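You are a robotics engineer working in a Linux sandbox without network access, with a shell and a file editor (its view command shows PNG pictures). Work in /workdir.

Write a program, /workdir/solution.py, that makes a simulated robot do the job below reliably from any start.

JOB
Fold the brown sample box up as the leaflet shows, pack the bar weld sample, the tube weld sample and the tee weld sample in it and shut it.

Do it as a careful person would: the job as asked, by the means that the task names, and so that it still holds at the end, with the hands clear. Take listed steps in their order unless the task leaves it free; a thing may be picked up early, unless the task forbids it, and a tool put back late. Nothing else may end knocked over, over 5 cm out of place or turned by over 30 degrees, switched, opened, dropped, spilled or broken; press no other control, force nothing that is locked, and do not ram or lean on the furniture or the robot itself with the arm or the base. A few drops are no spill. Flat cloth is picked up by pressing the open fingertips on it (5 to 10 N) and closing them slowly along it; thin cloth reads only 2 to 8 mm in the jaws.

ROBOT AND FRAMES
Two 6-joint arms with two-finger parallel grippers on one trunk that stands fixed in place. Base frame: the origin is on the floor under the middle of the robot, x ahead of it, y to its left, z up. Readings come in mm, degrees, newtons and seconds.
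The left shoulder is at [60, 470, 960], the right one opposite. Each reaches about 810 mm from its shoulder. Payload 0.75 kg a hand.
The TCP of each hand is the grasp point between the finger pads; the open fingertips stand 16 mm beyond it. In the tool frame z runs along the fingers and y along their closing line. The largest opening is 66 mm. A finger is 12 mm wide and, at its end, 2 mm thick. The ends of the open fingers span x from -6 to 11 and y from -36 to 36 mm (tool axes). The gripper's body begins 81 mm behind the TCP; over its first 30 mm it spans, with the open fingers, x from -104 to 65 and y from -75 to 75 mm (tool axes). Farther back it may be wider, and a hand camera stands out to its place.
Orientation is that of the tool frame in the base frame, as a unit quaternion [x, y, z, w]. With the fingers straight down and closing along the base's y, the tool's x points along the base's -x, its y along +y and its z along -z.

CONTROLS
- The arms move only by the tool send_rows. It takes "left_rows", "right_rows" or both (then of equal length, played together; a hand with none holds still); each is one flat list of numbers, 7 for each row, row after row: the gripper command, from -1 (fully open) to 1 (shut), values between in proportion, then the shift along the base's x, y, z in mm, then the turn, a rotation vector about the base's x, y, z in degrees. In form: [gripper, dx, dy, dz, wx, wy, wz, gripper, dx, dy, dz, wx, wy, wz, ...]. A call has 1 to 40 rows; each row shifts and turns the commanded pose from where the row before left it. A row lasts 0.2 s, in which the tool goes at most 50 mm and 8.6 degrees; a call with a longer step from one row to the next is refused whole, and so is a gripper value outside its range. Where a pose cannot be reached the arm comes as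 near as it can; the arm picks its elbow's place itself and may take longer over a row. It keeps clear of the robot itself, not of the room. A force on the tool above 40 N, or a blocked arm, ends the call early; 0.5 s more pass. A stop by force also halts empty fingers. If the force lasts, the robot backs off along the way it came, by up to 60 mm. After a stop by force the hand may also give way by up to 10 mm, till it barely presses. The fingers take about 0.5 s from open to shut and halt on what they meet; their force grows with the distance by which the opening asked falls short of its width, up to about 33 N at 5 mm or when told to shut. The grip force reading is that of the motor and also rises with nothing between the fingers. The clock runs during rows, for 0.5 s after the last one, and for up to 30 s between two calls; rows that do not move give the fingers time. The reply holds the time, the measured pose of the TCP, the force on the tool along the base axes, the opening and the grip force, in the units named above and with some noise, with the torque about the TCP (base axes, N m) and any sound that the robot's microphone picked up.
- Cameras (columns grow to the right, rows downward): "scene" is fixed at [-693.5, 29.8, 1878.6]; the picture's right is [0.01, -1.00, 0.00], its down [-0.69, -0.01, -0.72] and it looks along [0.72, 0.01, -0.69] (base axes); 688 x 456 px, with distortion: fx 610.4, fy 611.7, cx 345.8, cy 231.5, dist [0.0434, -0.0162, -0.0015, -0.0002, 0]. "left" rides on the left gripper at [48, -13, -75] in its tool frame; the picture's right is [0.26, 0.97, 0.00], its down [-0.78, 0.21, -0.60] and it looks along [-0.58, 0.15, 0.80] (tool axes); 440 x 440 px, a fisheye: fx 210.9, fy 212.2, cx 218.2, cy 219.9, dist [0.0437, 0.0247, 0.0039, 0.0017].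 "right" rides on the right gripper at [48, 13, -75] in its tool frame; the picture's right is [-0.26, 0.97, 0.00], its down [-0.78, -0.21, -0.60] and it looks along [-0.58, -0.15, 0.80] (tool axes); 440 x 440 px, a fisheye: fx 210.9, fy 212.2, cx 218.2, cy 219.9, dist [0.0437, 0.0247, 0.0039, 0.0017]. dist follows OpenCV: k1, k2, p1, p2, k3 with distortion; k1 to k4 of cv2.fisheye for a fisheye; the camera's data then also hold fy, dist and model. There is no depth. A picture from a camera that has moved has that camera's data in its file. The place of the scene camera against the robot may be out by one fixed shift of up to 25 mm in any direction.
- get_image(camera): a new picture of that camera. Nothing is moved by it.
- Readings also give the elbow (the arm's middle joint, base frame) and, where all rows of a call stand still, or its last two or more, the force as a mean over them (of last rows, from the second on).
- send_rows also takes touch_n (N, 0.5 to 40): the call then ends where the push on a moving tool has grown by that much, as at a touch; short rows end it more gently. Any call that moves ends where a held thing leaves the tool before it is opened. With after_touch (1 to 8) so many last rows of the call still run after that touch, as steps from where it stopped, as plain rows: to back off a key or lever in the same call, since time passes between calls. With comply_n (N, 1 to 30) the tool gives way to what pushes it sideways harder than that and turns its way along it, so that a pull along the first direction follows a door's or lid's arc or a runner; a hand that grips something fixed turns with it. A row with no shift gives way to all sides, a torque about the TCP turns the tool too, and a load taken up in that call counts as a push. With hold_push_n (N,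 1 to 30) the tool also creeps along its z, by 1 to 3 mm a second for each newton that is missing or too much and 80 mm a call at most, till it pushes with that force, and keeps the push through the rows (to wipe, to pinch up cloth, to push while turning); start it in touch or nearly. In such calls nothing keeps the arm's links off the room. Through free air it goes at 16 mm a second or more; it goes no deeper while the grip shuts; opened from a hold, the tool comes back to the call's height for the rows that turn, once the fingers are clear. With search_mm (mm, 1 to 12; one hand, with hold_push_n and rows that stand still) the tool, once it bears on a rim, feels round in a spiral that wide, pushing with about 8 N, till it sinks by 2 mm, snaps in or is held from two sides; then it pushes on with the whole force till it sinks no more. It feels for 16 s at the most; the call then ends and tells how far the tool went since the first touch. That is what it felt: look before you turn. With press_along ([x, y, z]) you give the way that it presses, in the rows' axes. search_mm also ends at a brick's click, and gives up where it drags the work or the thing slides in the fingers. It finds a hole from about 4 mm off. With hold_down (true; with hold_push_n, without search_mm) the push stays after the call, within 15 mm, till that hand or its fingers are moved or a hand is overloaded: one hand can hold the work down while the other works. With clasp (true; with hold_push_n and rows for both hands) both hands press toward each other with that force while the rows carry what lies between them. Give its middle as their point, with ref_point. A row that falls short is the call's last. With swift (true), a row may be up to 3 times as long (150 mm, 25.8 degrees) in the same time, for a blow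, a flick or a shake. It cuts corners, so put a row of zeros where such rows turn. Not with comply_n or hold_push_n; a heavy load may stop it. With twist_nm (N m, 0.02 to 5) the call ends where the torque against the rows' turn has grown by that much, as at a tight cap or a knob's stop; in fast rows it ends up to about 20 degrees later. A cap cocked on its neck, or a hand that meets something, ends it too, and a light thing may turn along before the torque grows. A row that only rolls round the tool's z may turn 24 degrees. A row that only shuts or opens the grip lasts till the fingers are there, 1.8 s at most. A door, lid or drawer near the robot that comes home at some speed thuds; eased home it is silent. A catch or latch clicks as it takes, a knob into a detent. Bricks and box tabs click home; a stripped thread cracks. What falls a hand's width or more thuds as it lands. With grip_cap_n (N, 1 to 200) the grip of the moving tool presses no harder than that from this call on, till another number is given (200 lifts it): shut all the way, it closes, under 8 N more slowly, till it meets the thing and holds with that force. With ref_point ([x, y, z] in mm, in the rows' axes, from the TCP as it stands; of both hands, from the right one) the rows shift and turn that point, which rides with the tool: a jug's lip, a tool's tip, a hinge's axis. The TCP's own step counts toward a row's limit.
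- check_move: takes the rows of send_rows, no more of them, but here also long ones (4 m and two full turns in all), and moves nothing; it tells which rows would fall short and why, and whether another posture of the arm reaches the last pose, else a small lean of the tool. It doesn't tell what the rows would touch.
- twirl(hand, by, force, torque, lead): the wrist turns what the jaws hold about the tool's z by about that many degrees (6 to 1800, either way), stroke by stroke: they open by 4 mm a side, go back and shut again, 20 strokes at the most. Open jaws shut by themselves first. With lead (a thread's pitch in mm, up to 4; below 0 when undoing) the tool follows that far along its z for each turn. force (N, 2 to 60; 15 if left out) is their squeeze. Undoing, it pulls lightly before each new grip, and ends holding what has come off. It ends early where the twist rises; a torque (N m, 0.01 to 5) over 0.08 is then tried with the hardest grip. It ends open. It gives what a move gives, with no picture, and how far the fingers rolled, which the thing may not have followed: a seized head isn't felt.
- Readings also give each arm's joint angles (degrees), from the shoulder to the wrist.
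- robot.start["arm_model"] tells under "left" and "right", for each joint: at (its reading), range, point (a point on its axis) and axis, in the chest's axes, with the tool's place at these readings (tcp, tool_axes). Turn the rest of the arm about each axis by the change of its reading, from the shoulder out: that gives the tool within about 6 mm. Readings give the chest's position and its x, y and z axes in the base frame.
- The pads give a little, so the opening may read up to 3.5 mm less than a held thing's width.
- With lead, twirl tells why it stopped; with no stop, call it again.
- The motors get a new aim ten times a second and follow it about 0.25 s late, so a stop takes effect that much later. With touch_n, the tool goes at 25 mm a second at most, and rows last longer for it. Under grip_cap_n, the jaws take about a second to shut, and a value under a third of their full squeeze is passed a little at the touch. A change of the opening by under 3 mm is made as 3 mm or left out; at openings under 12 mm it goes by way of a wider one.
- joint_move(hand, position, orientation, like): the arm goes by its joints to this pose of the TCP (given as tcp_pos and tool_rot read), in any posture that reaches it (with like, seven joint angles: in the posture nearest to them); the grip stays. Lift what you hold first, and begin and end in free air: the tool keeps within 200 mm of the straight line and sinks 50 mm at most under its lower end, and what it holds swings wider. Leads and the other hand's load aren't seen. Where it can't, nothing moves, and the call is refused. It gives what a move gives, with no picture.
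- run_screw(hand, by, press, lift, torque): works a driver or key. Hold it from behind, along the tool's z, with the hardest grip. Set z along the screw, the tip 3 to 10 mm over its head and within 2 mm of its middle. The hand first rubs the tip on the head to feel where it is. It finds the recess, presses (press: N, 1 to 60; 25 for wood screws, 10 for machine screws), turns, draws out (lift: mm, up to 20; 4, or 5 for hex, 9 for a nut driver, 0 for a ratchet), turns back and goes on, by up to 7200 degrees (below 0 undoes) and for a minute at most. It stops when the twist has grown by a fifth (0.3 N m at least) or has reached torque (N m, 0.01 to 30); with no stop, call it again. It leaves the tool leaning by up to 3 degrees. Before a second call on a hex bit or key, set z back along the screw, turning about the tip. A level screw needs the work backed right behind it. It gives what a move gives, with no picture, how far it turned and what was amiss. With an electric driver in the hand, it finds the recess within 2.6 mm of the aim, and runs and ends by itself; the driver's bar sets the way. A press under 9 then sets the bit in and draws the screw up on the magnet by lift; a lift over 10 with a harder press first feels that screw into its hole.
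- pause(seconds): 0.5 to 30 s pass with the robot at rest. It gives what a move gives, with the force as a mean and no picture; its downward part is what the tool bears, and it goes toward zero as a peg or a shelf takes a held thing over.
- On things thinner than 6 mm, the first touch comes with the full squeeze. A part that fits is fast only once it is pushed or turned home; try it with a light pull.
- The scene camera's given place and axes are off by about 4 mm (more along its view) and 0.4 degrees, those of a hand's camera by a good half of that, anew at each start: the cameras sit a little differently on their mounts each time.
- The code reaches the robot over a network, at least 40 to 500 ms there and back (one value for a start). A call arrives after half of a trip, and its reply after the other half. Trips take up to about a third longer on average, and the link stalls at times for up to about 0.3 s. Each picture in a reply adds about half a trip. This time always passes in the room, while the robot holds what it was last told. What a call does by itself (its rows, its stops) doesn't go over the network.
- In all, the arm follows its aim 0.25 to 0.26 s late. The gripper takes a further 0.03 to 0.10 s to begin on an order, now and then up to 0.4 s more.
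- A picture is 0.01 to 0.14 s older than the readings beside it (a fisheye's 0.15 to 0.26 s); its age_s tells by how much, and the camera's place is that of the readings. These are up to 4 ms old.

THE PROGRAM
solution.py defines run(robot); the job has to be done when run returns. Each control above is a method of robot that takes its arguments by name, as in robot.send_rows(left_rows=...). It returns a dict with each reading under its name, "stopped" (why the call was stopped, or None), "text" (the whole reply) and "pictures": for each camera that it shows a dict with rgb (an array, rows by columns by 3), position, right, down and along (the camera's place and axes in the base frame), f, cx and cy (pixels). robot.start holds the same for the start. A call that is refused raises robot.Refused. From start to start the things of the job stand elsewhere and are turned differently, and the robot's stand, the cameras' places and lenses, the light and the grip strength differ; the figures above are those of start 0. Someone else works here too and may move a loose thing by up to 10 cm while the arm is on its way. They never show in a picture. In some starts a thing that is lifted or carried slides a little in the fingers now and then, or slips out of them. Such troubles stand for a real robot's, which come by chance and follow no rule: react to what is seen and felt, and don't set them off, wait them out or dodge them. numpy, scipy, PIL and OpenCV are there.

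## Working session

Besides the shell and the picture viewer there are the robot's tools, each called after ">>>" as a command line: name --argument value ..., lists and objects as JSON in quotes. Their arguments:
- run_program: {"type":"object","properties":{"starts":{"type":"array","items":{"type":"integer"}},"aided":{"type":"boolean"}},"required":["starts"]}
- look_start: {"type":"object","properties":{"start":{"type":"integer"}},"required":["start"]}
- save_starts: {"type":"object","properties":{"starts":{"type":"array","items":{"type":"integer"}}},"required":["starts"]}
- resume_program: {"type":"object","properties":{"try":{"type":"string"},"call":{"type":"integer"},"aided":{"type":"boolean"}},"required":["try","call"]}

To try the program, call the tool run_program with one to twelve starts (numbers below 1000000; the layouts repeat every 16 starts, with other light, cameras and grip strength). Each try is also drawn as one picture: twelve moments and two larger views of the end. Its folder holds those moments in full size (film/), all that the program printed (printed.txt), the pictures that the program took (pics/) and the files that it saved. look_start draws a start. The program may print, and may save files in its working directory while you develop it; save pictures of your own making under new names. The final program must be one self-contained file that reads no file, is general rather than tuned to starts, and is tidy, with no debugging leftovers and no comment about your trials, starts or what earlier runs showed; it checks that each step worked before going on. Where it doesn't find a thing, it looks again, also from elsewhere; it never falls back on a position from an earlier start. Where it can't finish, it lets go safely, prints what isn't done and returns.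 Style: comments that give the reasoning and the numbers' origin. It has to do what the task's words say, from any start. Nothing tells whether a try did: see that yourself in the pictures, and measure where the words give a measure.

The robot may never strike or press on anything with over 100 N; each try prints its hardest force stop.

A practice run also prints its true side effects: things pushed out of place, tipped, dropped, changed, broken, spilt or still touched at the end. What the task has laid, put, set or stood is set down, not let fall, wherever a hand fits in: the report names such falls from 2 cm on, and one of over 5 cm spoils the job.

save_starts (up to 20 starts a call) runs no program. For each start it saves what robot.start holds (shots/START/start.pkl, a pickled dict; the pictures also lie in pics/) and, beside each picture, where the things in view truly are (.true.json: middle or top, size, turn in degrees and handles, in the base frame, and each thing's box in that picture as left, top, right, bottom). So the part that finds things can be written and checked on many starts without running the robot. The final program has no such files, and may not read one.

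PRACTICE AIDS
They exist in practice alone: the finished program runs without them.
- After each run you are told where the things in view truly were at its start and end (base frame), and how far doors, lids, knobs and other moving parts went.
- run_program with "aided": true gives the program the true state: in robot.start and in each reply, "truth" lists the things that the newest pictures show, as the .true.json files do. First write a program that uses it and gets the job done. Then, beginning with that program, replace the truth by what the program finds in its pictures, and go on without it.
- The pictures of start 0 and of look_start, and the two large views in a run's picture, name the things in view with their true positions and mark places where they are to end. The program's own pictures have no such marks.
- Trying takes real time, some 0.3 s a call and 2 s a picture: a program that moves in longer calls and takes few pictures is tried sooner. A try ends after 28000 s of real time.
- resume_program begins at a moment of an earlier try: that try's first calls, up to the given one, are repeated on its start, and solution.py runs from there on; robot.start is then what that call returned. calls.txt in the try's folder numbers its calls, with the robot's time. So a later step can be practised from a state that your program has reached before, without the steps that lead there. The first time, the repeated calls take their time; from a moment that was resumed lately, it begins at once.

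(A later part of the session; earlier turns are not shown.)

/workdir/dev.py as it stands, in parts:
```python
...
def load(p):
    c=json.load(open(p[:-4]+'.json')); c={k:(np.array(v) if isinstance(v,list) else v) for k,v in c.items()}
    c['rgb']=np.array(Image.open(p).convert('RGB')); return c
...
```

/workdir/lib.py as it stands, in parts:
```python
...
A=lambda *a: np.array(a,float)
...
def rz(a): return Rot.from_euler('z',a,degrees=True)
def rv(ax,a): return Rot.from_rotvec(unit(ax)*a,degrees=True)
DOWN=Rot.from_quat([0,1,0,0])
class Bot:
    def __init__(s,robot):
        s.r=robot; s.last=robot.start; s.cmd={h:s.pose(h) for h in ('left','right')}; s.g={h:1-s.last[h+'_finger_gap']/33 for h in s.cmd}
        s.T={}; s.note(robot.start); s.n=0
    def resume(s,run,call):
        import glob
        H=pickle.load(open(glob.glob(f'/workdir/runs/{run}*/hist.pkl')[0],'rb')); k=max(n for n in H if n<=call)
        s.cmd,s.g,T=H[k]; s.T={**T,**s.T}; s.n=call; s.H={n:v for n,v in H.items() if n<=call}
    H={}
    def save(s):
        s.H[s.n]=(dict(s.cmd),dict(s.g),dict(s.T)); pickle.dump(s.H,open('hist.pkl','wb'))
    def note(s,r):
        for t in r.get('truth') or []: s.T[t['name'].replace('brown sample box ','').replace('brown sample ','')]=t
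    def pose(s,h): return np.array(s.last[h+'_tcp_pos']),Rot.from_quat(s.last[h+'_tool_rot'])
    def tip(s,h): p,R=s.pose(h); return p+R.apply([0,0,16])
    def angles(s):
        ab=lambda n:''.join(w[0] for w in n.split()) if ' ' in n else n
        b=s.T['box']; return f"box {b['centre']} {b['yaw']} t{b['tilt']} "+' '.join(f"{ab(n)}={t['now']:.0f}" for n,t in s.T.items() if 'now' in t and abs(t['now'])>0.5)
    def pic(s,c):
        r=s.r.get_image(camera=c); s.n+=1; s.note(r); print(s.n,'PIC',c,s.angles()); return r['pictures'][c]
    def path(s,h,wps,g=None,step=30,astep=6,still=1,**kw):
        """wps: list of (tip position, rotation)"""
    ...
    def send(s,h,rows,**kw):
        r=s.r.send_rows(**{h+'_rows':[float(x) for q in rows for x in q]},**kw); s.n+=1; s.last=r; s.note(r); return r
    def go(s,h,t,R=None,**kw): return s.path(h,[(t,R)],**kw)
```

>>> run_program --starts '[1]' --aided true

```text
start 1: the program ran to its end; ended at 41 s after 32 calls; force stops 0; side effects: wj box is still touched; picture: runs/004_start1/film.png
truly, at the start (base frame, mm): brown sample box middle [388.0, 59.0, 741.0], turned 1.0 degrees; bar weld sample middle [589.0, -182.0, 748.0], turned -49.0 degrees; brown sample box inside top [388.0, 60.0, 743.0], turned 1.0 degrees; tube weld sample middle [497.0, -300.0, 750.0], turned -108.0 degrees; tee weld sample middle [334.0, -276.0, 750.0], turned -48.0 degrees; brown sample box left side middle [272.0, 57.0, 741.0], turned to 0.0 degrees (shut 90.0, open 0.0); brown sample box left front ear middle [274.0, -51.0, 741.0], turned to -0.0 degrees (shut 90.0, open 0.0); brown sample box front wall middle [390.0, -47.0, 741.0], turned to -0.0 degrees (shut 90.0, open 0.0); brown sample box wall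 top middle [390.0, -75.0, 741.0], turned to -0.0 degrees (shut 90.0, open 0.0); brown sample box inner wall middle [390.0, -101.0, 741.0], turned to 0.0 degrees (shut 90.0, open 0.0); brown sample box left back ear middle [271.0, 162.0, 741.0], turned to 0.0 degrees (shut 90.0, open 0.0); brown sample box back wall middle [386.0, 164.0, 741.0], turned to -0.0 degrees (shut 90.0, open 0.0); brown sample box right side middle [504.0, 60.0, 741.0], turned to 0.0 degrees (shut 90.0, open 0.0); brown sample box right front ear middle [505.0, -47.0, 741.0], turned to -0.0 degrees (shut 90.0, open 0.0); brown sample box left lid wing middle [279.0, 266.0, 741.0], turned to 0.0 degrees (shut 90.0, open 0.0); brown sample box right back ear middle [502.0, 166.0, 741.0], turned to 0.0 degrees (shut 90.0, open 0.0)
truly, at the end (base frame, mm): brown sample box middle [384.0, 68.0, 741.0], turned 4.0 degrees; bar weld sample middle [589.0, -182.0, 748.0], turned -49.0 degrees; brown sample box inside top [383.0, 70.0, 743.0], turned 4.0 degrees; tube weld sample middle [497.0, -300.0, 750.0], turned -108.0 degrees; tee weld sample middle [334.0, -276.0, 750.0], turned -48.0 degrees; brown sample box front wall middle [391.0, -37.0, 741.0], turned to 0.0 degrees (shut 90.0, open 0.0); brown sample box right side middle [499.0, 77.0, 742.0], turned to 0.9 degrees (shut 90.0, open 0.0); brown sample box wall top middle [393.0, -64.0, 742.0], turned to -0.0 degrees (shut 90.0, open 0.0); brown sample box left side middle [268.0, 60.0, 742.0], turned to 0.0 degrees (shut 90.0, open 0.0); brown sample box left front ear middle [276.0, -47.0, 742.0], turned to 0.0 degrees (shut 90.0, open 0.0); brown sample box right back ear middle [491.0, 182.0, 742.0], turned to 0.1 degrees (shut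 90.0, open 0.0); brown sample box inner wall middle [395.0, -91.0, 742.0], turned to -0.0 degrees (shut 90.0, open 0.0); brown sample box right front ear middle [507.0, -30.0, 742.0], turned to 0.0 degrees (shut 90.0, open 0.0); brown sample box back wall middle [376.0, 174.0, 741.0], turned to 0.0 degrees (shut 90.0, open 0.0); brown sample box left back ear middle [261.0, 165.0, 742.0], turned to 0.0 degrees (shut 90.0, open 0.0); brown sample box right lid wing middle [473.0, 285.0, 742.0], turned to 0.0 degrees (shut 90.0, open 0.0)
truly, parts that move: brown sample box left side turns from 90 (shut) to 0 (open) degrees: 0 at the start, 0 to 0 on the way, 0 at the end; brown sample box left front ear turns from 90 (shut) to 0 (open) degrees: -0 at the start, -0 to -0 on the way, 0 at the end; brown sample box front wall turns from 90 (shut) to 0 (open) degrees: -0 at the start, -0 to -0 on the way, 0 at the end; brown sample box wall top turns from 90 (shut) to 0 (open) degrees: -0 at the start, -0 to -0 on the way, -0 at the end; brown sample box inner wall turns from 90 (shut) to 0 (open) degrees: 0 at the start, 0 to 0 on the way, -0 at the end; brown sample box left back ear turns from 90 (shut) to 0 (open) degrees: 0 at the start, 0 to 0 on the way, 0 at the end; brown sample box back wall turns from 90 (shut) to 0 (open) degrees: -0 at the start, -0 to -0 on the way, 0 at the end; brown sample box right side turns from 90 (shut) to 0 (open) degrees: 0 at the start, 0 to 1.9 on the way, 0.9 at the end
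 F [-13.8, 11.3, 3.6] gap 0.0   | box [390.0, 63.0, 741.0] 1.0 t0 
12 left cmd [548.  90. 737.] tip [541.6  92.4 740.3] dR [ 1.5 -0.1 -0.1] F [-14.0, 12.3, 7.9] gap 0.0   | box [390.0, 63.0, 741.0] 1.0 t0 
13 PIC left box [390.0, 63.0, 741.0] 1.0 t0 
14 PIC scene box [390.0, 63.0, 741.0] 1.0 t0 
15 left cmd [540.  90. 740.] tip [540.2  93.2 740.1] dR [ 1.  -0.9  0.2] F [15.7, -12.6, -0.4] gap 0.0   | box [390.0, 63.0, 741.0] 1.0 t0 
16 left cmd [534.  90. 740.] tip [536.6  95.6 740.3] dR [ 1.  -1.   0.4] F [17.1, -12.2, 0.5] gap 0.0   | box [390.0, 63.0, 741.0] 1.0 t0 
17 left cmd [528.  90. 740.] tip [532.6  97.9 740.2] dR [ 1.1 -1.   0.6] F [16.8, -11.9, -0.1] gap 0.0   | box [390.0, 63.0, 741.0] 1.0 t0 
18 left cmd [522.  90. 740.] tip [528.9 101.8 740.2] dR [ 1.4 -1.2  0.8] F [17.3, -10.6, -1.7] gap 0.0   | box [388.0, 65.0, 741.0] 2.0 t0 
19 left cmd [517.  90. 740.] tip [526.7 104.8 740.3] dR [ 1.4 -1.4  1.2] F [17.4, -10.0, -0.4] gap 0.0   | box [387.0, 66.0, 741.0] 3.0 t0 
20 PIC left box [386.0, 66.0, 741.0] 3.0 t0 
21 left cmd [516.8  90.  743.5] tip [526.2 105.8 740.4] dR [ 1.6 -1.3  1.3] F [16.2, -7.6, -2.8] gap 0.0   | box [386.0, 66.0, 741.0] 3.0 t0 
22 left cmd [516.4  90.  746.9] tip [524.8 107.5 740.6] dR [ 1.9 -0.8  1.4] F [17.4, -10.5, -5.9] gap 0.0   | box [385.0, 67.0, 741.0] 3.0 t0 
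23 left cmd [515.6  90.  750.4] tip [523.9 109.  740.7] dR [ 2.1 -0.6  1.5] F [19.2, -11.0, -6.2] gap 0.0   | box [384.0, 68.0, 741.0] 4.0 t0 
24 left cmd [514.6  90.  753.7] tip [523.  110.8 742.4] dR [ 2.5 -0.4  1.5] F [13.0, -6.2, -6.1] gap 0.0   | box [384.0, 68.0, 741.0] 4.0 t0 rs=2
25 left cmd [511.6  90.  760. ] tip [505.6  95.6 747.4] dR [ 2.3  0.4 -0. ] F [14.5, -14.1, -5.5] gap 0.0   | box [383.0, 68.0, 741.0] 4.0 t0 rs=1
26 left cmd [507.6  90.  765.7] tip [503.1  97.8 753.8] dR [2.3 0.4 0.3] F [14.5, -12.7, -6.0] gap 0.0   | box [383.0, 68.0, 741.0] 4.0 t0 rs=1
27 left cmd [497.   90.  774.6] tip [493.7  98.  762.7] dR [2.3 0.6 0.3] F [14.3, -12.0, -5.6] gap 0.0   | box [383.0, 68.0, 741.0] 4.0 t0 rs=1
28 left cmd [477.  90. 780.] tip [473.4  98.2 769.4] dR [2.3 0.5 0.3] F [13.0, -11.7, -4.6] gap 0.0   | box [383.0, 68.0, 741.0] 4.0 t0 rs=1
29 PIC left box [383.0, 68.0, 741.0] 4.0 t0 rs=1
30 left cmd [530.  90. 790.] tip [524.5  96.3 792.3] dR [ 1.7 -0.3  0.6] F [-14.3, 12.5, 1.3] gap 0.0   | box [384.0, 68.0, 741.0] 4.0 t0 rs=1
31 PIC left box [384.0, 68.0, 741.0] 4.0 t0 rs=1
32 PIC scene box [384.0, 68.0, 741.0] 4.0 t0 rs=1
75.86830806732178
```

```bash
cd /workdir; cat > kin.py <<'E'
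import numpy as np
from scipy.spatial.transform import Rotation as Rot
UP,FORE,HAND,KINK=305.85,300.0,200.0,np.radians(11.23)
SH={'left':np.array([60,470,960.]),'right':np.array([60,-470,960.])}
SG={'left':-1,'right':1}
def Rx(a): c,s=np.cos(a),np.sin(a); return np.array([[1,0,0],[0,c,-s],[0,s,c]])
def Ry(a): c,s=np.cos(a),np.sin(a); return np.array([[c,0,s],[0,1,0],[-s,0,c]])
def Rz(a): c,s=np.cos(a),np.sin(a); return np.array([[c,-s,0],[s,c,0],[0,0,1]])
# q (rad), right-arm sign convention for both: heading, shoulder, elbow, roll, pitch, spin
def fk(h,q,full=False):
    R1=Rz(q[0]); e=SH[h]+R1@Ry(q[1]+KINK)@[0,0,UP]; R3=R1@Ry(q[1]+q[2]); w=e+R3[:,2]*FORE
    R4=R3@Rz(q[3]); R5=R4@Ry(q[4]); R=R5@Rz(q[5]); p=w+R[:,2]*HAND
    if not full: return p,R
    ax=np.array([[0,0,1],R1[:,1],R1[:,1],R3[:,2],R4[:,1],R[:,2]]); pt=np.array([SH[h],SH[h],e,w,w,w])
    return p,R,ax,pt
def jac(h,q,tip=0):
    p,R,ax,pt=fk(h,q,True); return np.vstack([np.cross(ax,p+tip*R[:,2]-pt).T,ax.T])
def ik(h,p,R,flip=False):
    d=p-R[:,2]*HAND-SH[h]; r=np.hypot(d[0],d[1]); D=np.linalg.norm(d)
    c=(UP**2+D*D-FORE**2)/(2*UP*D)
    if abs(c)>1: return None
    a=np.arctan2(r,d[2])-np.arccos(c); f=np.arctan2(r-UP*np.sin(a),d[2]-UP*np.cos(a)); hd=np.arctan2(d[1],d[0])
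    M=(Rz(hd)@Ry(f)).T@R; s=-1 if flip else 1
    return np.array([hd,a-KINK,f-a+KINK,np.arctan2(s*M[1,2],s*M[0,2]),s*np.arccos(np.clip(M[2,2],-1,1)),np.arctan2(s*M[2,1],-s*M[2,0])])
def qread(h,r):
    q=np.radians(np.delete(r[h+'_joint angles'],2)); q[[0,3,5]]*=SG[h]; return q
E
python3 - <<'E'
s=open('/workdir/lib.py').read()
s=s.replace("s.n+=1; s.last=r; s.note(r); return r","s.n+=1; s.last=r; s.note(r); s.L.append((s.n,h,np.array(rows),kw,{k:v for k,v in r.items() if k!='truth'})); return r")
s=s.replace("    H={}\n","    H={}; L=[]; P=[]\n").replace("pickle.dump(s.H,open('hist.pkl','wb'))","pickle.dump(s.H,open('hist.pkl','wb')); pickle.dump((s.r.start,s.L,s.P),open('log.pkl','wb'))")
s=s.replace("s.note(r); print(s.n,'PIC',c,s.angles());","s.note(r); s.P.append((s.n,c,r['pictures'][c],{k:v for k,v in s.last.items() if k!='pictures'},dict(s.T))); s.save(); print(s.n,'PIC',c,s.angles());")
s=s.replace("class Bot:","_f=open('out.txt','w')\ndef print(*a): _f.write(' '.join(str(x) for x in a)+'\\n'); _f.flush()\nclass Bot:")
open('/workdir/lib.py','w').write(s)
import sys; sys.path.insert(0,'/workdir')
from kin import *
import pickle
st=pickle.load(open('/workdir/shots/1/start.pkl','rb'))
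for h in SH:
    q=qread(h,st); p,R=fk(h,q); print(p,st[h+'_tcp_pos'],Rot.from_matrix(R).as_quat(),st[h+'_tool_rot'],np.degrees(ik(h,p,R)-q))
E
cat > solution.py <<'E'
import sys,time; sys.path.insert(0,'/workdir')
from lib import *
import kin
def run(robot):
    b=Bot(robot); rng=np.random.default_rng(0)
    b.go('right',[300,-400,1000],DOWN)
    def ok(h,t,R):
        q=kin.ik(h,t-R.apply([0,0,16]),R.as_matrix())
        return q is not None and q[1]<1.15 and 0.3<q[4]<2.0 and abs(q[3])<1.6 and abs(q[5])<2.3
    for h in ('left','right'):
        n=0
        while n<(22 if h=='left' else 10):
            t=A(rng.uniform(330,480),rng.uniform(-30,300) if h=='left' else rng.uniform(-130,50),rng.uniform(800,930))
            R=rv([*rng.normal(size=2),0],rng.uniform(0,35))*rz(rng.uniform(-110,70) if h=='left' else rng.uniform(-70,110))*DOWN
            if not ok(h,t,R): continue
            b.go(h,t,R,g=-1,still=2); b.pic(h); n+=1
            if n%3==0:
                for k in range(3): t=t+rng.normal(size=3)*4; b.go(h,t,R)
        if h=='left':
            b.go('left',[400,330,830],DOWN)
            b.go('left',[330,460,800],DOWN,g=1)
            for z in (760,745,740,735,730,725,720,715,715,725,735,745,760,800): b.go('left',[330,460,z],DOWN,step=5,still=2)
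            b.go('left',[330,460,950],DOWN)
E
```

```text
[ 287.79050476   16.33585447 1039.75669779] [288.2, 16.3, 1039.7] [ 0.00282228  0.99993131  0.0097382  -0.00588068] [0.003, 1.0, 0.01, -0.005] [ 0.00000000e+00  1.27222187e-14 -6.36110936e-15 -6.70898253e-16
  0.00000000e+00  0.00000000e+00]
[ 369.5684044  -275.05437159 1022.27921716] [369.8, -275.2, 1022.4] [-0.00174523  0.99994365 -0.00556469 -0.00887088] [-0.001, 1.0, -0.005, -0.009] [-6.36110936e-15 -2.78298535e-15  0.00000000e+00 -1.56056330e-16
  0.00000000e+00 -1.27222187e-14]
```

>>> run_program --starts '[1]' --aided true

```text
start 1: the program crashed; ended at 0 s after 1 calls; force stops 0; side effects: none; picture: runs/005_start1/film.png
truly, at the start (base frame, mm): brown sample box middle [388.0, 59.0, 741.0], turned 1.0 degrees; bar weld sample middle [589.0, -182.0, 748.0], turned -49.0 degrees; brown sample box inside top [388.0, 60.0, 743.0], turned 1.0 degrees; tube weld sample middle [497.0, -300.0, 750.0], turned -108.0 degrees; tee weld sample middle [334.0, -276.0, 750.0], turned -48.0 degrees; brown sample box left side middle [272.0, 57.0, 741.0], turned to 0.0 degrees (shut 90.0, open 0.0); brown sample box left front ear middle [274.0, -51.0, 741.0], turned to -0.0 degrees (shut 90.0, open 0.0); brown sample box front wall middle [390.0, -47.0, 741.0], turned to -0.0 degrees (shut 90.0, open 0.0); brown sample box wall top middle [390.0, -75.0, 741.0], turned to -0.0 degrees (shut 90.0, open 0.0); brown sample box inner wall middle [390.0, -101.0, 741.0], turned to 0.0 degrees (shut 90.0, open 0.0); brown sample box left back ear middle [271.0, 162.0, 741.0], turned to 0.0 degrees (shut 90.0, open 0.0); brown sample box back wall middle [386.0, 164.0, 741.0], turned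 to -0.0 degrees (shut 90.0, open 0.0); brown sample box right side middle [504.0, 60.0, 741.0], turned to 0.0 degrees (shut 90.0, open 0.0); brown sample box right front ear middle [505.0, -47.0, 741.0], turned to -0.0 degrees (shut 90.0, open 0.0); brown sample box left lid wing middle [279.0, 266.0, 741.0], turned to 0.0 degrees (shut 90.0, open 0.0); brown sample box right back ear middle [502.0, 166.0, 741.0], turned to 0.0 degrees (shut 90.0, open 0.0)
truly, at the end (base frame, mm): brown sample box middle [388.0, 59.0, 741.0], turned 1.0 degrees; bar weld sample middle [589.0, -182.0, 748.0], turned -49.0 degrees; brown sample box inside top [388.0, 60.0, 743.0], turned 1.0 degrees; tube weld sample middle [497.0, -300.0, 750.0], turned -108.0 degrees; tee weld sample middle [334.0, -276.0, 750.0], turned -48.0 degrees; brown sample box left side middle [272.0, 57.0, 741.0], turned to 0.0 degrees (shut 90.0, open 0.0); brown sample box left front ear middle [274.0, -51.0, 741.0], turned to -0.0 degrees (shut 90.0, open 0.0); brown sample box front wall middle [390.0, -47.0, 741.0], turned to -0.0 degrees (shut 90.0, open 0.0); brown sample box wall top middle [390.0, -75.0, 741.0], turned to -0.0 degrees (shut 90.0, open 0.0); brown sample box inner wall middle [390.0, -101.0, 741.0], turned to 0.0 degrees (shut 90.0, open 0.0); brown sample box left back ear middle [271.0, 162.0, 741.0], turned to 0.0 degrees (shut 90.0, open 0.0); brown sample box back wall middle [386.0, 164.0, 741.0], turned to -0.0 degrees (shut 90.0, open 0.0); brown sample box right side middle [504.0, 60.0, 741.0], turned to 0.0 degrees (shut 90.0, open 0.0); brown sample box right front ear middle [505.0, -47.0, 741.0], turned to -0.0 degrees (shut 90.0, open 0.0); brown sample box left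 lid wing middle [279.0, 266.0, 741.0], turned to 0.0 degrees (shut 90.0, open 0.0); brown sample box right back ear middle [502.0, 166.0, 741.0], turned to 0.0 degrees (shut 90.0, open 0.0)
truly, parts that move: brown sample box left side turns from 90 (shut) to 0 (open) degrees: 0 at the start, 0 to 0 on the way, 0 at the end; brown sample box left front ear turns from 90 (shut) to 0 (open) degrees: -0 at the start, -0 to -0 on the way, -0 at the end; brown sample box front wall turns from 90 (shut) to 0 (open) degrees: -0 at the start, -0 to -0 on the way, -0 at the end; brown sample box wall top turns from 90 (shut) to 0 (open) degrees: -0 at the start, -0 to -0 on the way, -0 at the end; brown sample box inner wall turns from 90 (shut) to 0 (open) degrees: 0 at the start, 0 to 0 on the way, 0 at the end; brown sample box left back ear turns from 90 (shut) to 0 (open) degrees: 0 at the start, 0 to 0 on the way, 0 at the end; brown sample box back wall turns from 90 (shut) to 0 (open) degrees: -0 at the start, -0 to -0 on the way, -0 at the end; brown sample box right side turns from 90 (shut) to 0 (open) degrees: 0 at the start, 0 to 0 on the way, 0 at the end
Traceback (most recent call last):
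  File "solution.py", line 6, in run
    b.go('right',[300,-400,1000],DOWN)
    ~~~~^^^^^^^^^^^^^^^^^^^^^^^^^^^^^^
  File "/workdir/lib.py", line 51, in go
    def go(s,h,t,R=None,**kw): return s.path(h,[(t,R)],**kw)
                                      ~~~~~~^^^^^^^^^^^^^^^^
  File "/workdir/lib.py", line 44, in path
    r=s.send(h,rows[i:i+40],**kw)
  File "/workdir/lib.py", line 50, in send
    r=s.r.send_rows(**{h+'_rows':[float(x) for q in rows for x in q]},**kw); s.n+=1; s.last=r; s.note(r); s.L.append((s.n,h,np.array(rows),kw,{k:v for k,v in r.items() if k!='truth'})); return r
Refused: -1.003030303030303 is not a number from -1 to 1
```

```bash
cd /workdir; sed -i "s|s.g={h:1-s.last\[h+'_finger_gap'\]/33 for h in s.cmd}|s.g={h:max(-1,min(1,1-s.last[h+'_finger_gap']/33)) for h in s.cmd}|" lib.py
```

```text
(no output)
```

>>> run_program --starts '[1]' --aided true

```text
start 1: the program ran to its end; ended at 169 s after 112 calls; force stops 4, the hardest at 63 N; side effects: none; picture: runs/006_start1/film.png
truly, at the start (base frame, mm): brown sample box middle [388.0, 59.0, 741.0], turned 1.0 degrees; bar weld sample middle [589.0, -182.0, 748.0], turned -49.0 degrees; brown sample box inside top [388.0, 60.0, 743.0], turned 1.0 degrees; tube weld sample middle [497.0, -300.0, 750.0], turned -108.0 degrees; tee weld sample middle [334.0, -276.0, 750.0], turned -48.0 degrees; brown sample box left side middle [272.0, 57.0, 741.0], turned to 0.0 degrees (shut 90.0, open 0.0); brown sample box left front ear middle [274.0, -51.0, 741.0], turned to -0.0 degrees (shut 90.0, open 0.0); brown sample box front wall middle [390.0, -47.0, 741.0], turned to -0.0 degrees (shut 90.0, open 0.0); brown sample box wall top middle [390.0, -75.0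, 741.0], turned to -0.0 degrees (shut 90.0, open 0.0); brown sample box inner wall middle [390.0, -101.0, 741.0], turned to 0.0 degrees (shut 90.0, open 0.0); brown sample box left back ear middle [271.0, 162.0, 741.0], turned to 0.0 degrees (shut 90.0, open 0.0); brown sample box back wall middle [386.0, 164.0, 741.0], turned to -0.0 degrees (shut 90.0, open 0.0); brown sample box right side middle [504.0, 60.0, 741.0], turned to 0.0 degrees (shut 90.0, open 0.0); brown sample box right front ear middle [505.0, -47.0, 741.0], turned to -0.0 degrees (shut 90.0, open 0.0); brown sample box left lid wing middle [279.0, 266.0, 741.0], turned to 0.0 degrees (shut 90.0, open 0.0); brown sample box right back ear middle [502.0, 166.0, 741.0], turned to 0.0 degrees (shut 90.0, open 0.0)
truly, at the end (base frame, mm): brown sample box middle [388.0, 59.0, 741.0], turned 1.0 degrees; bar weld sample middle [589.0, -182.0, 748.0], turned -49.0 degrees; brown sample box inside top [388.0, 60.0, 743.0], turned 1.0 degrees; tube weld sample middle [497.0, -300.0, 750.0], turned -108.0 degrees; tee weld sample middle [334.0, -276.0, 750.0], turned -48.0 degrees; brown sample box front wall middle [390.0, -47.0, 741.0], turned to -0.0 degrees (shut 90.0, open 0.0); brown sample box right front ear middle [505.0, -47.0, 741.0], turned to -0.0 degrees (shut 90.0, open 0.0); brown sample box wall top middle [390.0, -75.0, 741.0], turned to -0.0 degrees (shut 90.0, open 0.0); brown sample box right side middle [504.0, 60.0, 741.0], turned to 0.0 degrees (shut 90.0, open 0.0); brown sample box inner wall middle [390.0, -101.0, 741.0], turned to 0.0 degrees (shut 90.0, open 0.0); brown sample box left front ear middle [274.0, -51.0, 741.0], turned to -0.0 degrees (shut 90.0, open 0.0);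 brown sample box back wall middle [386.0, 164.0, 741.0], turned to -0.0 degrees (shut 90.0, open 0.0); brown sample box left side middle [272.0, 57.0, 741.0], turned to 0.0 degrees (shut 90.0, open 0.0); brown sample box right back ear middle [502.0, 166.0, 741.0], turned to 0.0 degrees (shut 90.0, open 0.0); brown sample box lid flap middle [383.0, 361.0, 741.0], turned to 0.0 degrees (shut 90.0, open 0.0); brown sample box left back ear middle [271.0, 162.0, 741.0], turned to 0.0 degrees (shut 90.0, open 0.0)
truly, parts that move: brown sample box left side turns from 90 (shut) to 0 (open) degrees: 0 at the start, 0 to 0 on the way, 0 at the end; brown sample box left front ear turns from 90 (shut) to 0 (open) degrees: -0 at the start, -0 to -0 on the way, -0 at the end; brown sample box front wall turns from 90 (shut) to 0 (open) degrees: -0 at the start, -0 to -0 on the way, -0 at the end; brown sample box wall top turns from 90 (shut) to 0 (open) degrees: -0 at the start, -0 to -0 on the way, -0 at the end; brown sample box inner wall turns from 90 (shut) to 0 (open) degrees: 0 at the start, 0 to 0 on the way, 0 at the end; brown sample box left back ear turns from 90 (shut) to 0 (open) degrees: 0 at the start, 0 to 0 on the way, 0 at the end; brown sample box back wall turns from 90 (shut) to 0 (open) degrees: -0 at the start, -0 to -0 on the way, -0 at the end; brown sample box right side turns from 90 (shut) to 0 (open) degrees: 0 at the start, 0 to 0 on the way, 0 at the end
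```

```bash
cd /workdir; tail -16 runs/006_start1/out.txt | cut -c1-200; cat > an1.py <<'E'
import pickle,sys,glob; from kin import *
np.set_printoptions(suppress=True,precision=2,linewidth=200)
d=glob.glob(f'runs/{sys.argv[1]}*')[0]
st,L,P=pickle.load(open(d+'/log.pkl','rb')); H=pickle.load(open(d+'/hist.pkl','rb'))
prev={}
for n,h,rows,kw,r in L[:int(sys.argv[2])]:
    p,R=H[n][0][h]; qc=ik(h,p,R.as_matrix()); q=ik(h,np.array(r[h+'_tcp_pos']),Rot.from_quat(r[h+'_tool_rot']).as_matrix())
    J=jac(h,q); J[:3]/=1000; tau=-J.T@np.r_[r.get(h+'_mean force',r[h+'_wrist_force']),r[h+'_torque']]
    dq=q-prev.get(h,q); prev[h]=q
    print(n,h[0],'e',np.degrees(qc-q),'tau',tau,'dq',np.degrees(dq).round(0))
E
python3 an1.py 006 32
```

```text
97 right cmd [431.2 -64.7 842.9] tip [431.9 -67.5 841.5] dR [-1.5 -0.3  0.5] F [-6.2, -6.1, 1.6] gap 66.1   | box [388.0, 59.0, 741.0] 1.0 t0 
98 PIC right box [388.0, 59.0, 741.0] 1.0 t0 
99 right cmd [429.7 -64.4 841.7] tip [430.  -69.3 835.2] dR [-1.8  0.   0.3] F [7.2, 5.6, 1.1] gap 66.1   | box [388.0, 59.0, 741.0] 1.0 t0 
100 right cmd [430.9 -70.5 844.3] tip [427.2 -74.1 827.1] dR [-2.6  0.8  0.2] F [17.0, 17.2, -1.9] gap 66.1   | box [388.0, 59.0, 741.0] 1.0 t0 
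101 right cmd [430.  -69.  842.9] tip [427.4 -73.9 826.1] dR [-2.4  0.9  0.1] F [18.1, 15.7, -2.2] gap 66.1   | box [388.0, 59.0, 741.0] 1.0 t0 
102 right cmd [381.3 -87.  906.8] tip [381.4 -89.9 893.2] dR [-2.   0.6 -0.1] F [12.4, 14.3, -1.3] gap 66.1   | box [388.0, 59.0, 741.0] 1.0 t0 
103 PIC right box [388.0, 59.0, 741.0] 1.0 t0 
104 right cmd [332.7 -25.6 824.8] tip [334.3 -31.1 821.9] dR [-0.6 -0.5 -0.2] F [-10.7, -16.7, 1.1] gap 66.1   | box [388.0, 59.0, 741.0] 1.0 t0 
105 PIC right box [388.0, 59.0, 741.0] 1.0 t0 
106 right cmd [364.8   4.8 883.7] tip [367.1  -1.1 866. ] dR [-1.2  0.7 -0.5] F [11.3, 20.4, -1.3] gap 66.1   | box [388.0, 59.0, 741.0] 1.0 t0 
107 PIC right box [388.0, 59.0, 741.0] 1.0 t0 
108 right cmd [363.3   7.7 889.2] tip [366.1   1.1 876.7] dR [-0.9  0.6 -0.5] F [-6.4, -9.6, -3.9] gap 66.1   | box [388.0, 59.0, 741.0] 1.0 t0 
109 right cmd [358.9   5.3 892.9] tip [361.8  -0.1 874.8] dR [-1.3  0.7  0.1] F [12.8, 21.3, -1.6] gap 66.1   | box [388.0, 59.0, 741.0] 1.0 t0 
110 right cmd [361.8   6.2 897.6] tip [362.1   0.6 882.7] dR [-1.2  0.7 -0.3] F [-3.7, -6.1, -3.9] gap 66.1   | box [388.0, 59.0, 741.0] 1.0 t0 
111 right cmd [453.6  -7.5 908.8] tip [451.6  -9.4 890.1] dR [-1.   1.7  0.5] F [7.0, 14.4, -1.4] gap 66.1   | box [388.0, 59.0, 741.0] 1.0 t0 
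112 PIC right box [388.0, 59.0, 741.0] 1.0 t0 
1 r e [-0.02 -0.05  0.27 -0.19 -0.05  0.13] tau [-0.5   0.09  2.5  -0.48  1.42 -0.12] dq [0. 0. 0. 0. 0. 0.]
2 l e [ 0.16  2.05 -2.11  0.37  0.84 -0.43] tau [ 0.42  1.88  1.42 -0.27  0.24 -0.05] dq [0. 0. 0. 0. 0. 0.]
4 l e [-0.3  -0.07  0.99 -0.3  -3.39  1.04] tau [ 1.16 -0.38 -2.97 -0.35 -1.93  0.05] dq [ 31. -19.   9. -69.   9. 169.]
6 l e [ 0.53  1.35 -1.46 -1.43 -0.12 -0.92] tau [-0.63 -0.45 -3.    0.14 -1.91 -0.1 ] dq [ -25.   13.  -13.   50.   37. -209.]
8 l e [ 0.41  1.25 -0.81 -1.29 -0.44 -0.82] tau [ 0.21  1.26  1.24 -0.35  0.13 -0.09] dq [ 0.  0.  0. -0. -0. -0.]
9 l e [ 0.28  1.1  -0.99 -1.34 -0.08 -0.83] tau [ 0.28  0.64  0.7  -0.18  0.3  -0.11] dq [ 0. -0.  0.  0. -0. -0.]
10 l e [ 0.41  1.23 -0.89 -1.17 -0.34 -0.79] tau [ 0.56  1.19  1.27 -0.19  0.13 -0.08] dq [ 0. -0.  0. -0. -0. -0.]
11 l e [-0.92  0.39 -0.08  1.04 -2.08 -0.53] tau [ 0.77 -0.56 -3.22 -0.2  -2.06  0.1 ] dq [ 37.  -1.   5. -37. -20. 160.]
13 l e [-0.81  2.22 -1.95  0.01  0.46 -1.  ] tau [-0.38 -0.68 -3.31 -0.05 -1.93 -0.15] dq [ -18.    2.    1.   25.   10. -106.]
15 l e [-0.54  1.28 -0.81  0.15 -0.56 -0.38] tau [-0.07 -0.35  2.6   0.39  1.54  0.08] dq [  9. -19.  35. -28. -44.  25.]
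17 l e [-1.28  1.18 -0.71  0.12 -0.7  -0.6 ] tau [-0.64  0.    2.98  0.12  1.72 -0.01] dq [ 0. -0.  1. -0. -1. -0.]
18 l e [-0.64  1.22 -0.66  0.1  -0.65 -0.31] tau [-0.37 -0.15  2.74  0.27  1.55  0.07] dq [ 0. -1.  2. -0. -1.  1.]
19 l e [-0.76  1.11 -1.21  0.47 -0.59 -1.17] tau [ 0.38 -1.96 -0.97 -0.09  0.25 -0.08] dq [ 0. -1. -0.  0.  1.  0.]
20 l e [-0.72  1.38 -1.64  0.39  0.37 -1.08] tau [-0.17 -0.6  -3.15 -0.24 -1.8  -0.08] dq [-18.   6. -27.  16.   5. -24.]
22 l e [-0.55  0.36 -0.76 -0.86 -0.11 -0.05] tau [-0.01 -0.47  2.84 -0.27  1.73 -0.02] dq [ -5.  -8.  11.  26.  -8. -53.]
24 l e [-0.31  1.63 -1.36 -0.85 -0.07 -0.89] tau [-0.89 -0.5  -2.98  0.38 -1.68 -0.14] dq [ -5.   9. -17.   3.  50.  -5.]
26 l e [-0.35  0.73 -0.83 -0.97 -0.19 -0.8 ] tau [ 0.21 -0.34  0.52  0.01  0.73 -0.14] dq [-0.  0. -0.  0.  1. -0.]
27 l e [-0.33  1.61 -1.15 -1.05 -0.29 -0.78] tau [-0.37  0.25 -1.22  0.   -1.15 -0.13] dq [-0. -0.  0.  0. -0. -0.]
28 l e [-0.39  0.45 -0.67 -1.23 -0.08 -0.83] tau [ 0.32 -0.03  3.06 -0.72  2.28 -0.11] dq [-0.  0.  1.  0.  0. -0.]
29 l e [-0.77  1.89 -0.98  2.26 -0.58 -2.4 ] tau [0.4  1.79 1.79 0.23 0.36 0.03] dq [ 13. -11.  28. -42. -63.  97.]
31 l e [-1.2   0.25  0.4  -0.25 -3.27  0.47] tau [ 0.47 -0.24 -2.77 -0.24 -1.63  0.14] dq [ 13.  22. -20.  -6.  48. 107.]
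33 l e [-1.06  1.22 -0.79  0.34 -0.56 -0.68] tau [-0.68 -0.42  2.48  0.13  1.56 -0.08] dq [   7.  -21.   24.   -2.  -30. -120.]
35 l e [-1.18  1.19 -0.84  0.37 -0.53 -0.83] tau [-0.78 -0.4   2.55  0.07  1.64 -0.09] dq [ 0. -1.  1. -0. -0.  0.]
36 l e [-0.83  1.39 -1.73  0.54 -0.22 -0.91] tau [-0.13 -1.61 -1.59 -0.41 -0.11 -0.08] dq [-0. -0. -0.  0.  1. -0.]
37 l e [-0.44  2.04 -1.46  0.29 -0.53 -0.25] tau [ 0.87  0.04 -2.49 -0.11 -1.66  0.04] dq [ 1.  1. -1. -0. -1.  1.]
38 l e [-1.24  0.66 -1.06  1.24 -0.63  0.15] tau [ 0.79 -1.03 -3.38 -0.06 -2.81  0.08] dq [ -1.  42. -73.  10.  60.  32.]
40 l e [-1.08  0.74 -0.74  0.53  0.28 -1.8 ] tau [ 0.58 -0.17  3.07 -0.26  2.08 -0.12] dq [-17. -30.  54.  38. -31. -51.]
42 l e [-0.88  0.02 -1.13  0.85 -0.07 -1.44] tau [ 0.31 -2.09 -1.18  0.1  -0.04 -0.02] dq [ 13.  -3. -11. -17.  -8.  20.]
44 l e [-0.89 -0.03 -0.46  1.02 -0.05 -1.55] tau [ 0.44  0.1   3.6   0.05  2.43 -0.01] dq [ 0. -1.  1. -0. -1.  0.]
45 l e [-0.72  0.15 -0.52  0.95 -0.1  -1.36] tau [ 0.23 -0.22  3.25 -0.06  2.27  0.01] dq [-0. -0.  1.  0. -1. -0.]
46 l e [-0.56  1.01 -1.42  0.86  0.03 -0.93] tau [ 0.38 -1.46 -3.29  0.27 -1.81  0.11] dq [ 0.  0. -0.  0. -0.  0.]
47 l e [-1.64  2.31 -0.29  5.65  0.45 -7.31] tau [-0.06 -0.    2.21 -0.39  0.65 -0.09] dq [-16. -31.  52.  42. -43. -38.]
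```

```bash
cd /workdir; grep -v PIC runs/006_start1/out.txt | sed -n '1,14p;44,66p' | cut -d'|' -f1 | cut -c1-220
```

```text
1 right cmd [ 300. -400. 1000.] tip [ 300.8 -398.9 1001.2] dR [ 0.2 -0.1  0.1] F [6.6, 4.5, 2.5] gap 66.1   
2 left cmd [425.5  59.  805.3] tip [420.4  60.9 813. ] dR [-0.6  0.2 -0.8] F [1.3, -2.3, 3.3] gap 66.1   
4 left cmd [439.4 149.4 921.6] tip [433.4 152.8 925.1] dR [ 0.7  2.4 -0.6] F [-9.9, 3.9, -0.3] gap 66.1   
6 left cmd [348.6 191.3 884.1] tip [346.9 195.9 890.7] dR [ 0.9 -0.4 -1.8] F [-7.1, 8.9, -0.5] gap 66.1   
8 left cmd [346.8 192.2 880.1] tip [346.5 195.5 888.5] dR [ 0.7 -0.5 -1.4] F [1.9, -2.3, 3.0] gap 66.1   
9 left cmd [346.  191.5 882.3] tip [346.5 195.6 888.4] dR [ 0.7 -0.5 -1.4] F [0.8, -1.1, 1.1] gap 66.1   
10 left cmd [346.8 193.  879.6] tip [346.1 196.2 887.3] dR [ 0.6 -0.5 -1.4] F [1.4, -3.1, 2.9] gap 66.1   
11 left cmd [463.4 278.2 846.5] tip [458.8 282.6 852.1] dR [-0.8  1.8  0.3] F [-12.4, 1.9, 0.8] gap 66.1   
13 left cmd [388.7 263.8 829.5] tip [387.5 271.3 838.1] dR [-0.8 -0.2 -0.1] F [-8.3, 7.6, 1.0] gap 66.1   
15 left cmd [365.9 259.2 807.6] tip [363.4 263.2 812.8] dR [-0.2  0.1  0.1] F [7.7, -5.4, -3.5] gap 66.1   
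17 left cmd [361.2 256.6 805.9] tip [361.3 264.4 810.8] dR [-0.2  0.1  0.6] F [8.7, -3.5, -3.1] gap 66.1   
18 left cmd [356.5 263.6 803.9] tip [354.8 267.7 809.1] dR [-0.2  0.1  0.2] F [7.9, -4.1, -3.3] gap 66.1   
19 left cmd [357.8 262.5 810.2] tip [352.7 268.2 812.9] dR [-0.3  0.5 -0.2] F [0.0, -1.2, -6.3] gap 66.1   
20 left cmd [405.  110.3 880.6] tip [404.2 118.3 883.6] dR [-0.2 -0.1 -0.1] F [-7.7, 8.7, -0.9] gap 66.1   
65 left cmd [447.2 130.2 854.9] tip [443.8 134.1 855.7] dR [-0.1 -0.1  0.2] F [-17.4, 12.1, 0.3] gap 66.1   
67 left cmd [400. 330. 830.] tip [397.7 330.9 831.7] dR [-1.   1.5  0.2] F [9.3, -4.1, -3.6] gap 66.1   
68 left cmd [330. 460. 800.] tip [328.5 460.3 805.2] dR [-1.6  1.  -0.1] F [7.9, -0.3, -3.4] gap 0.0   
69 left cmd [330. 460. 760.] tip [330.  461.3 769.3] dR [-1.7  0.2 -0.1] F [0.2, -0.8, 3.5] gap 0.0   
70 left cmd [330. 460. 745.] tip [330.  461.6 754.1] dR [-1.7  0.1 -0.1] F [1.9, -1.3, 4.6] gap 0.0   
71 left cmd [330. 460. 740.] tip [329.  461.8 748.9] dR [-1.7  0.3 -0.2] F [-0.5, -1.7, 3.8] gap 0.0   
72 left cmd [330. 460. 735.] tip [329.5 461.9 744.5] dR [-1.7  0.2 -0.2] F [1.2, -1.0, 3.6] gap 0.0   
73 left cmd [330. 460. 730.] tip [329.  462.1 739.8] dR [-1.7  0.2 -0.2] F [1.9, -0.5, 6.3] gap 0.0   
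74 left cmd [330. 460. 725.] tip [329.2 462.3 739.5] dR [-1.7  0.2 -0.2] F [-5.1, -0.7, 28.3] gap 0.0   
75 left cmd [330. 460. 720.] tip [329.4 460.6 739.9] dR [-1.6  0.2 -0.6] F [-2.6, 0.0, 1.0] gap 0.0 stopped in row 3 (left hand): the force on the tool passed its limit at 43 N (the readings  
76 left cmd [330. 460. 715.] tip [329.6 461.1 739.7] dR [-1.3  0.  -0.5] F [-3.9, 0.1, 3.4] gap 0.0 stopped in row 4 (left hand): the force on the tool passed its limit at 47 N (the readings  
77 left cmd [330. 460. 715.] tip [329.7 461.  739.8] dR [-1.  -0.2 -0.1] F [-2.2, -1.3, 2.3] gap 0.0 stopped in row 4 (left hand): the force on the tool passed its limit at 63 N (the readings  
78 left cmd [330. 460. 725.] tip [329.  461.1 739.7] dR [-0.5  0.  -0.3] F [-2.0, 0.3, 4.6] gap 0.0 stopped in row 4 (left hand): the force on the tool passed its limit at 54 N (the readings  
79 left cmd [330. 460. 735.] tip [329.2 461.4 739.6] dR [ 0.2 -0.1  0. ] F [-7.6, 1.0, 23.9] gap 0.0   
80 left cmd [330. 460. 745.] tip [326.3 461.  741.1] dR [0.2 0.7 0.1] F [-0.7, 1.3, -6.7] gap 0.0   
81 left cmd [330. 460. 760.] tip [326.4 461.1 755.9] dR [0.2 0.7 0.1] F [-0.5, 1.1, -6.3] gap 0.0   
82 left cmd [330. 460. 800.] tip [325.5 461.2 793.9] dR [0.2 0.8 0.1] F [-0.5, 0.1, -6.2] gap 0.0   
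83 left cmd [330. 460. 950.] tip [328.6 460.9 943.8] dR [0.3 0.9 0.2] F [0.4, 0.9, -5.8] gap 0.0   
84 right cmd [346.9 -56.7 800. ] tip [345.1 -63.9 795.3] dR [-0.   0.6 -0.4] F [-4.6, -5.1, 1.8] gap 66.1   
86 right cmd [ 415.6 -113.1  850.9] tip [ 412.2 -114.8  846.2] dR [-0.7  0.   0.8] F [-7.4, -10.2, 1.0] gap 66.1   
88 right cmd [ 417.9 -107.9  921.4] tip [ 416.1 -109.3  909.1] dR [-0.4  0.7  0.3] F [6.8, 9.4, -1.6] gap 66.1   
90 right cmd [ 419.2 -113.   924.7] tip [ 417.7 -112.9  912.1] dR [-0.2  0.6  0.3] F [6.8, 7.8, -2.3] gap 66.1   
91 right cmd [ 424.  -110.4  927. ] tip [ 419.4 -112.9  915.7] dR [-0.3  0.7  0.4] F [-4.2, -2.3, -3.1] gap 66.1   
```

```bash
cd /workdir; cat > an2.py <<'E'
import pickle,sys,glob; from kin import *
from scipy.optimize import least_squares
np.set_printoptions(suppress=True,precision=2,linewidth=200)
d=glob.glob(f'runs/{sys.argv[1]}*')[0]
st,L,P=pickle.load(open(d+'/log.pkl','rb'))
def grav(h,q):
    p,R,ax,pt=fk(h,q,True); e,w=pt[2],pt[3]; t=np.zeros(6)
    for j0,c,m in ((1,(pt[0]+e)/2+(e-pt[0])*0.18,0.8),(2,(e+w)/2,0.85),(5,w+R[:,2]*100-R[:,0]*10,0.8)):
        for j in range(j0+1): t[j]+=ax[j]@np.cross((c-pt[j])/1000,[0,0,-9.81*m])
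    return t
for h,nmax in (('left',73),('right',200)):
    LL=[l for l in L if l[1]==h and l[0]<=nmax]
    def sim(x,pr=False):
        p=np.array(st[h+'_tcp_pos'])+x[:3]; R=Rot.from_rotvec(x[3:6],degrees=True)*Rot.from_quat(st[h+'_tool_rot'])
        q=qread(h,st); out=[]
        for n,_,rows,kw,r in LL:
            for row in rows:
                if not row[1:].any(): continue
                p=p+row[1:4]; R=Rot.from_rotvec(row[4:],degrees=True)*R; qc=ik(h,p,R.as_matrix())
                if qc is None: continue
                g=grav(h,qc); c=qc+np.radians(x[12:18]*g); dd=np.radians(np.abs(x[6:12])+x[18:24]*np.abs(g))
                q=np.clip(q,c-dd,c+dd)
            qm=ik(h,np.array(r[h+'_tcp_pos']),Rot.from_quat(r[h+'_tool_rot']).as_matrix())
            pp,RR=fk(h,q); e=np.r_[pp-r[h+'_tcp_pos'],3*(Rot.from_matrix(RR)*Rot.from_quat(r[h+'_tool_rot']).inv()).as_rotvec(degrees=True)]
            out.append(e)
            if pr and n<50 or pr and h=='right': print(n,e,'|',np.degrees(qc-qm),np.degrees(qc-q))
        return np.r_[np.ravel(out),x[12:]*0.5]
    s=least_squares(sim,np.r_[np.zeros(6),np.ones(6)*.3,np.zeros(12)],diff_step=None,x_scale=1,max_nfev=12)
    print(h,s.x.reshape(4,6),np.sqrt(np.mean(s.fun[:-12].reshape(-1,6)**2,0))); 
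    if h=='right': sim(s.x,True)
E
time python3 an2.py 006
```

```text
left [[ 1.56  3.35 10.32 -1.49 -0.32  0.  ]
 [ 0.31 -0.    0.09  0.21  0.09  0.35]
 [-0.    0.12  0.19  0.1   0.05  0.08]
 [-0.    0.09  0.1  -0.35  0.16  0.09]] [0.89 0.88 1.38 0.66 0.53 0.42]
right [[ 0.79 -0.59  0.23  0.27 -0.79  0.01]
 [ 0.26 -0.01  0.23  0.24  0.02  0.27]
 [ 0.    0.1   0.16 -0.11  0.08 -0.  ]
 [ 0.    0.09  0.02 -0.14  0.04 -0.  ]] [1.28 1.14 1.52 0.93 0.69 0.52]
1 [-0.94 -0.81 -4.53 -0.61  0.1  -0.32] | [-0.23 -0.51  0.62 -0.15 -0.77 -0.1 ] [-0.26 -0.49 -0.28  0.04  0.02 -0.27]
84 [ 1.3   0.97  0.22  0.37 -0.94 -0.31] | [ 0.28 -0.02 -0.98 -0.26 -0.17 -0.02] [ 0.26 -0.1  -0.81 -0.02  0.01 -0.27]
86 [-0.67 -0.66 -0.01  1.   -0.04 -0.5 ] | [-0.33 -0.44 -0.25 -0.01 -0.46  0.44] [-0.26 -0.1  -0.83 -0.18  0.02  0.27]
88 [-0.41  0.3   0.11 -0.45 -0.76 -0.12] | [-0.06 -1.22 -0.22 -0.48 -0.12  0.42] [-0.26 -1.19 -0.28  0.24 -0.08 -0.27]
90 [-0.62 -0.88  0.72 -0.64 -0.67 -0.15] | [-0.14 -1.41 -0.08 -0.42  0.07  0.28] [-0.26 -1.18 -0.29  0.24  0.   -0.27]
91 [ 0.44 -0.35  1.35 -0.26 -1.11 -0.51] | [-0.16 -0.65 -0.85 -0.55 -0.02  0.46] [-0.26 -0.49 -0.89  0.24  0.   -0.27]
92 [-0.18  0.57 -0.44  0.06 -0.37 -0.88] | [ 0.45 -1.09 -0.25 -0.83 -0.21  1.17] [ 0.26 -1.16 -0.29 -0.22 -0.08  0.27]
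93 [ 0.    1.3  -0.77  0.64 -1.4  -0.03] | [ 0.44 -0.15 -0.59 -0.52 -0.67  0.  ] [ 0.26 -0.11 -0.86 -0.24  0.01 -0.27]
95 [ 0.29 -0.39  0.5   0.01 -0.44 -0.88] | [-0.28 -0.25 -0.66  0.05 -0.05  0.55] [-0.26 -0.11 -0.84  0.13  0.03  0.27]
97 [-2.08  2.22 -0.88  1.64 -0.45  0.55] | [-0.05 -0.68  1.03  0.5  -1.16 -0.03] [-0.26 -0.11 -0.25  0.21 -0.01  0.27]
99 [-1.41  3.    1.17  2.05 -0.76  0.72] | [ 0.07 -0.88  0.36  0.53 -0.79 -0.01] [-0.14 -0.44 -0.25  0.21 -0.01  0.25]
100 [-0.52  0.94 -0.02  1.56  0.09 -0.2 ] | [-0.3  -2.03  0.39  0.52 -0.63 -0.45] [-0.26 -1.71 -0.25  0.12 -0.01 -0.27]
101 [-0.32  1.1   0.88  1.45 -0.39  0.22] | [-0.08 -1.91  0.22  0.39 -0.54 -0.37] [-0.1  -1.56 -0.28  0.14 -0.01 -0.14]
102 [ 0.26 -0.76 -0.83  0.87  0.25 -1.06] | [ 0.07 -1.79  0.31  0.05 -0.46 -0.15] [ 0.26 -1.56 -0.25 -0.23  0.04 -0.26]
104 [-0.1  -0.05 -1.52 -0.13 -0.05 -0.53] | [ 0.27 -0.04 -0.68  0.25 -0.18 -0.1 ] [ 0.26 -0.11 -0.83  0.24  0.04 -0.27]
106 [-2.38 -0.49 -2.82 -0.96  0.1   0.47] | [ 0.49 -1.91  0.18 -0.3  -0.43 -0.1 ] [ 0.26 -1.74 -0.72 -0.19 -0.02 -0.27]
108 [-2.57  0.96 -2.28 -0.24 -0.53  0.44] | [ 0.6  -1.24 -0.07 -0.36 -0.56  0.06] [ 0.26 -1.06 -0.87 -0.18  0.02 -0.27]
109 [-2.01  0.77  0.01  0.45 -0.5   0.02] | [ 0.5  -2.1   0.43 -0.23 -0.51  0.51] [ 0.26 -1.73 -0.27 -0.17 -0.02  0.16]
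110 [-1.68  1.33  1.69  0.99 -0.98  0.42] | [ 0.31 -1.4  -0.25 -0.31 -0.52 -0.03] [ 0.05 -0.91 -0.87 -0.19  0.02 -0.27]
111 [-1.68  0.71 -0.41  0.65 -1.19 -0.35] | [ 0.02 -1.86  0.34 -0.77 -0.58  0.64] [-0.26 -1.63 -0.31 -0.18 -0.05 -0.27]
real	0m26.995s
user	0m27.076s
sys	0m0.047s
```

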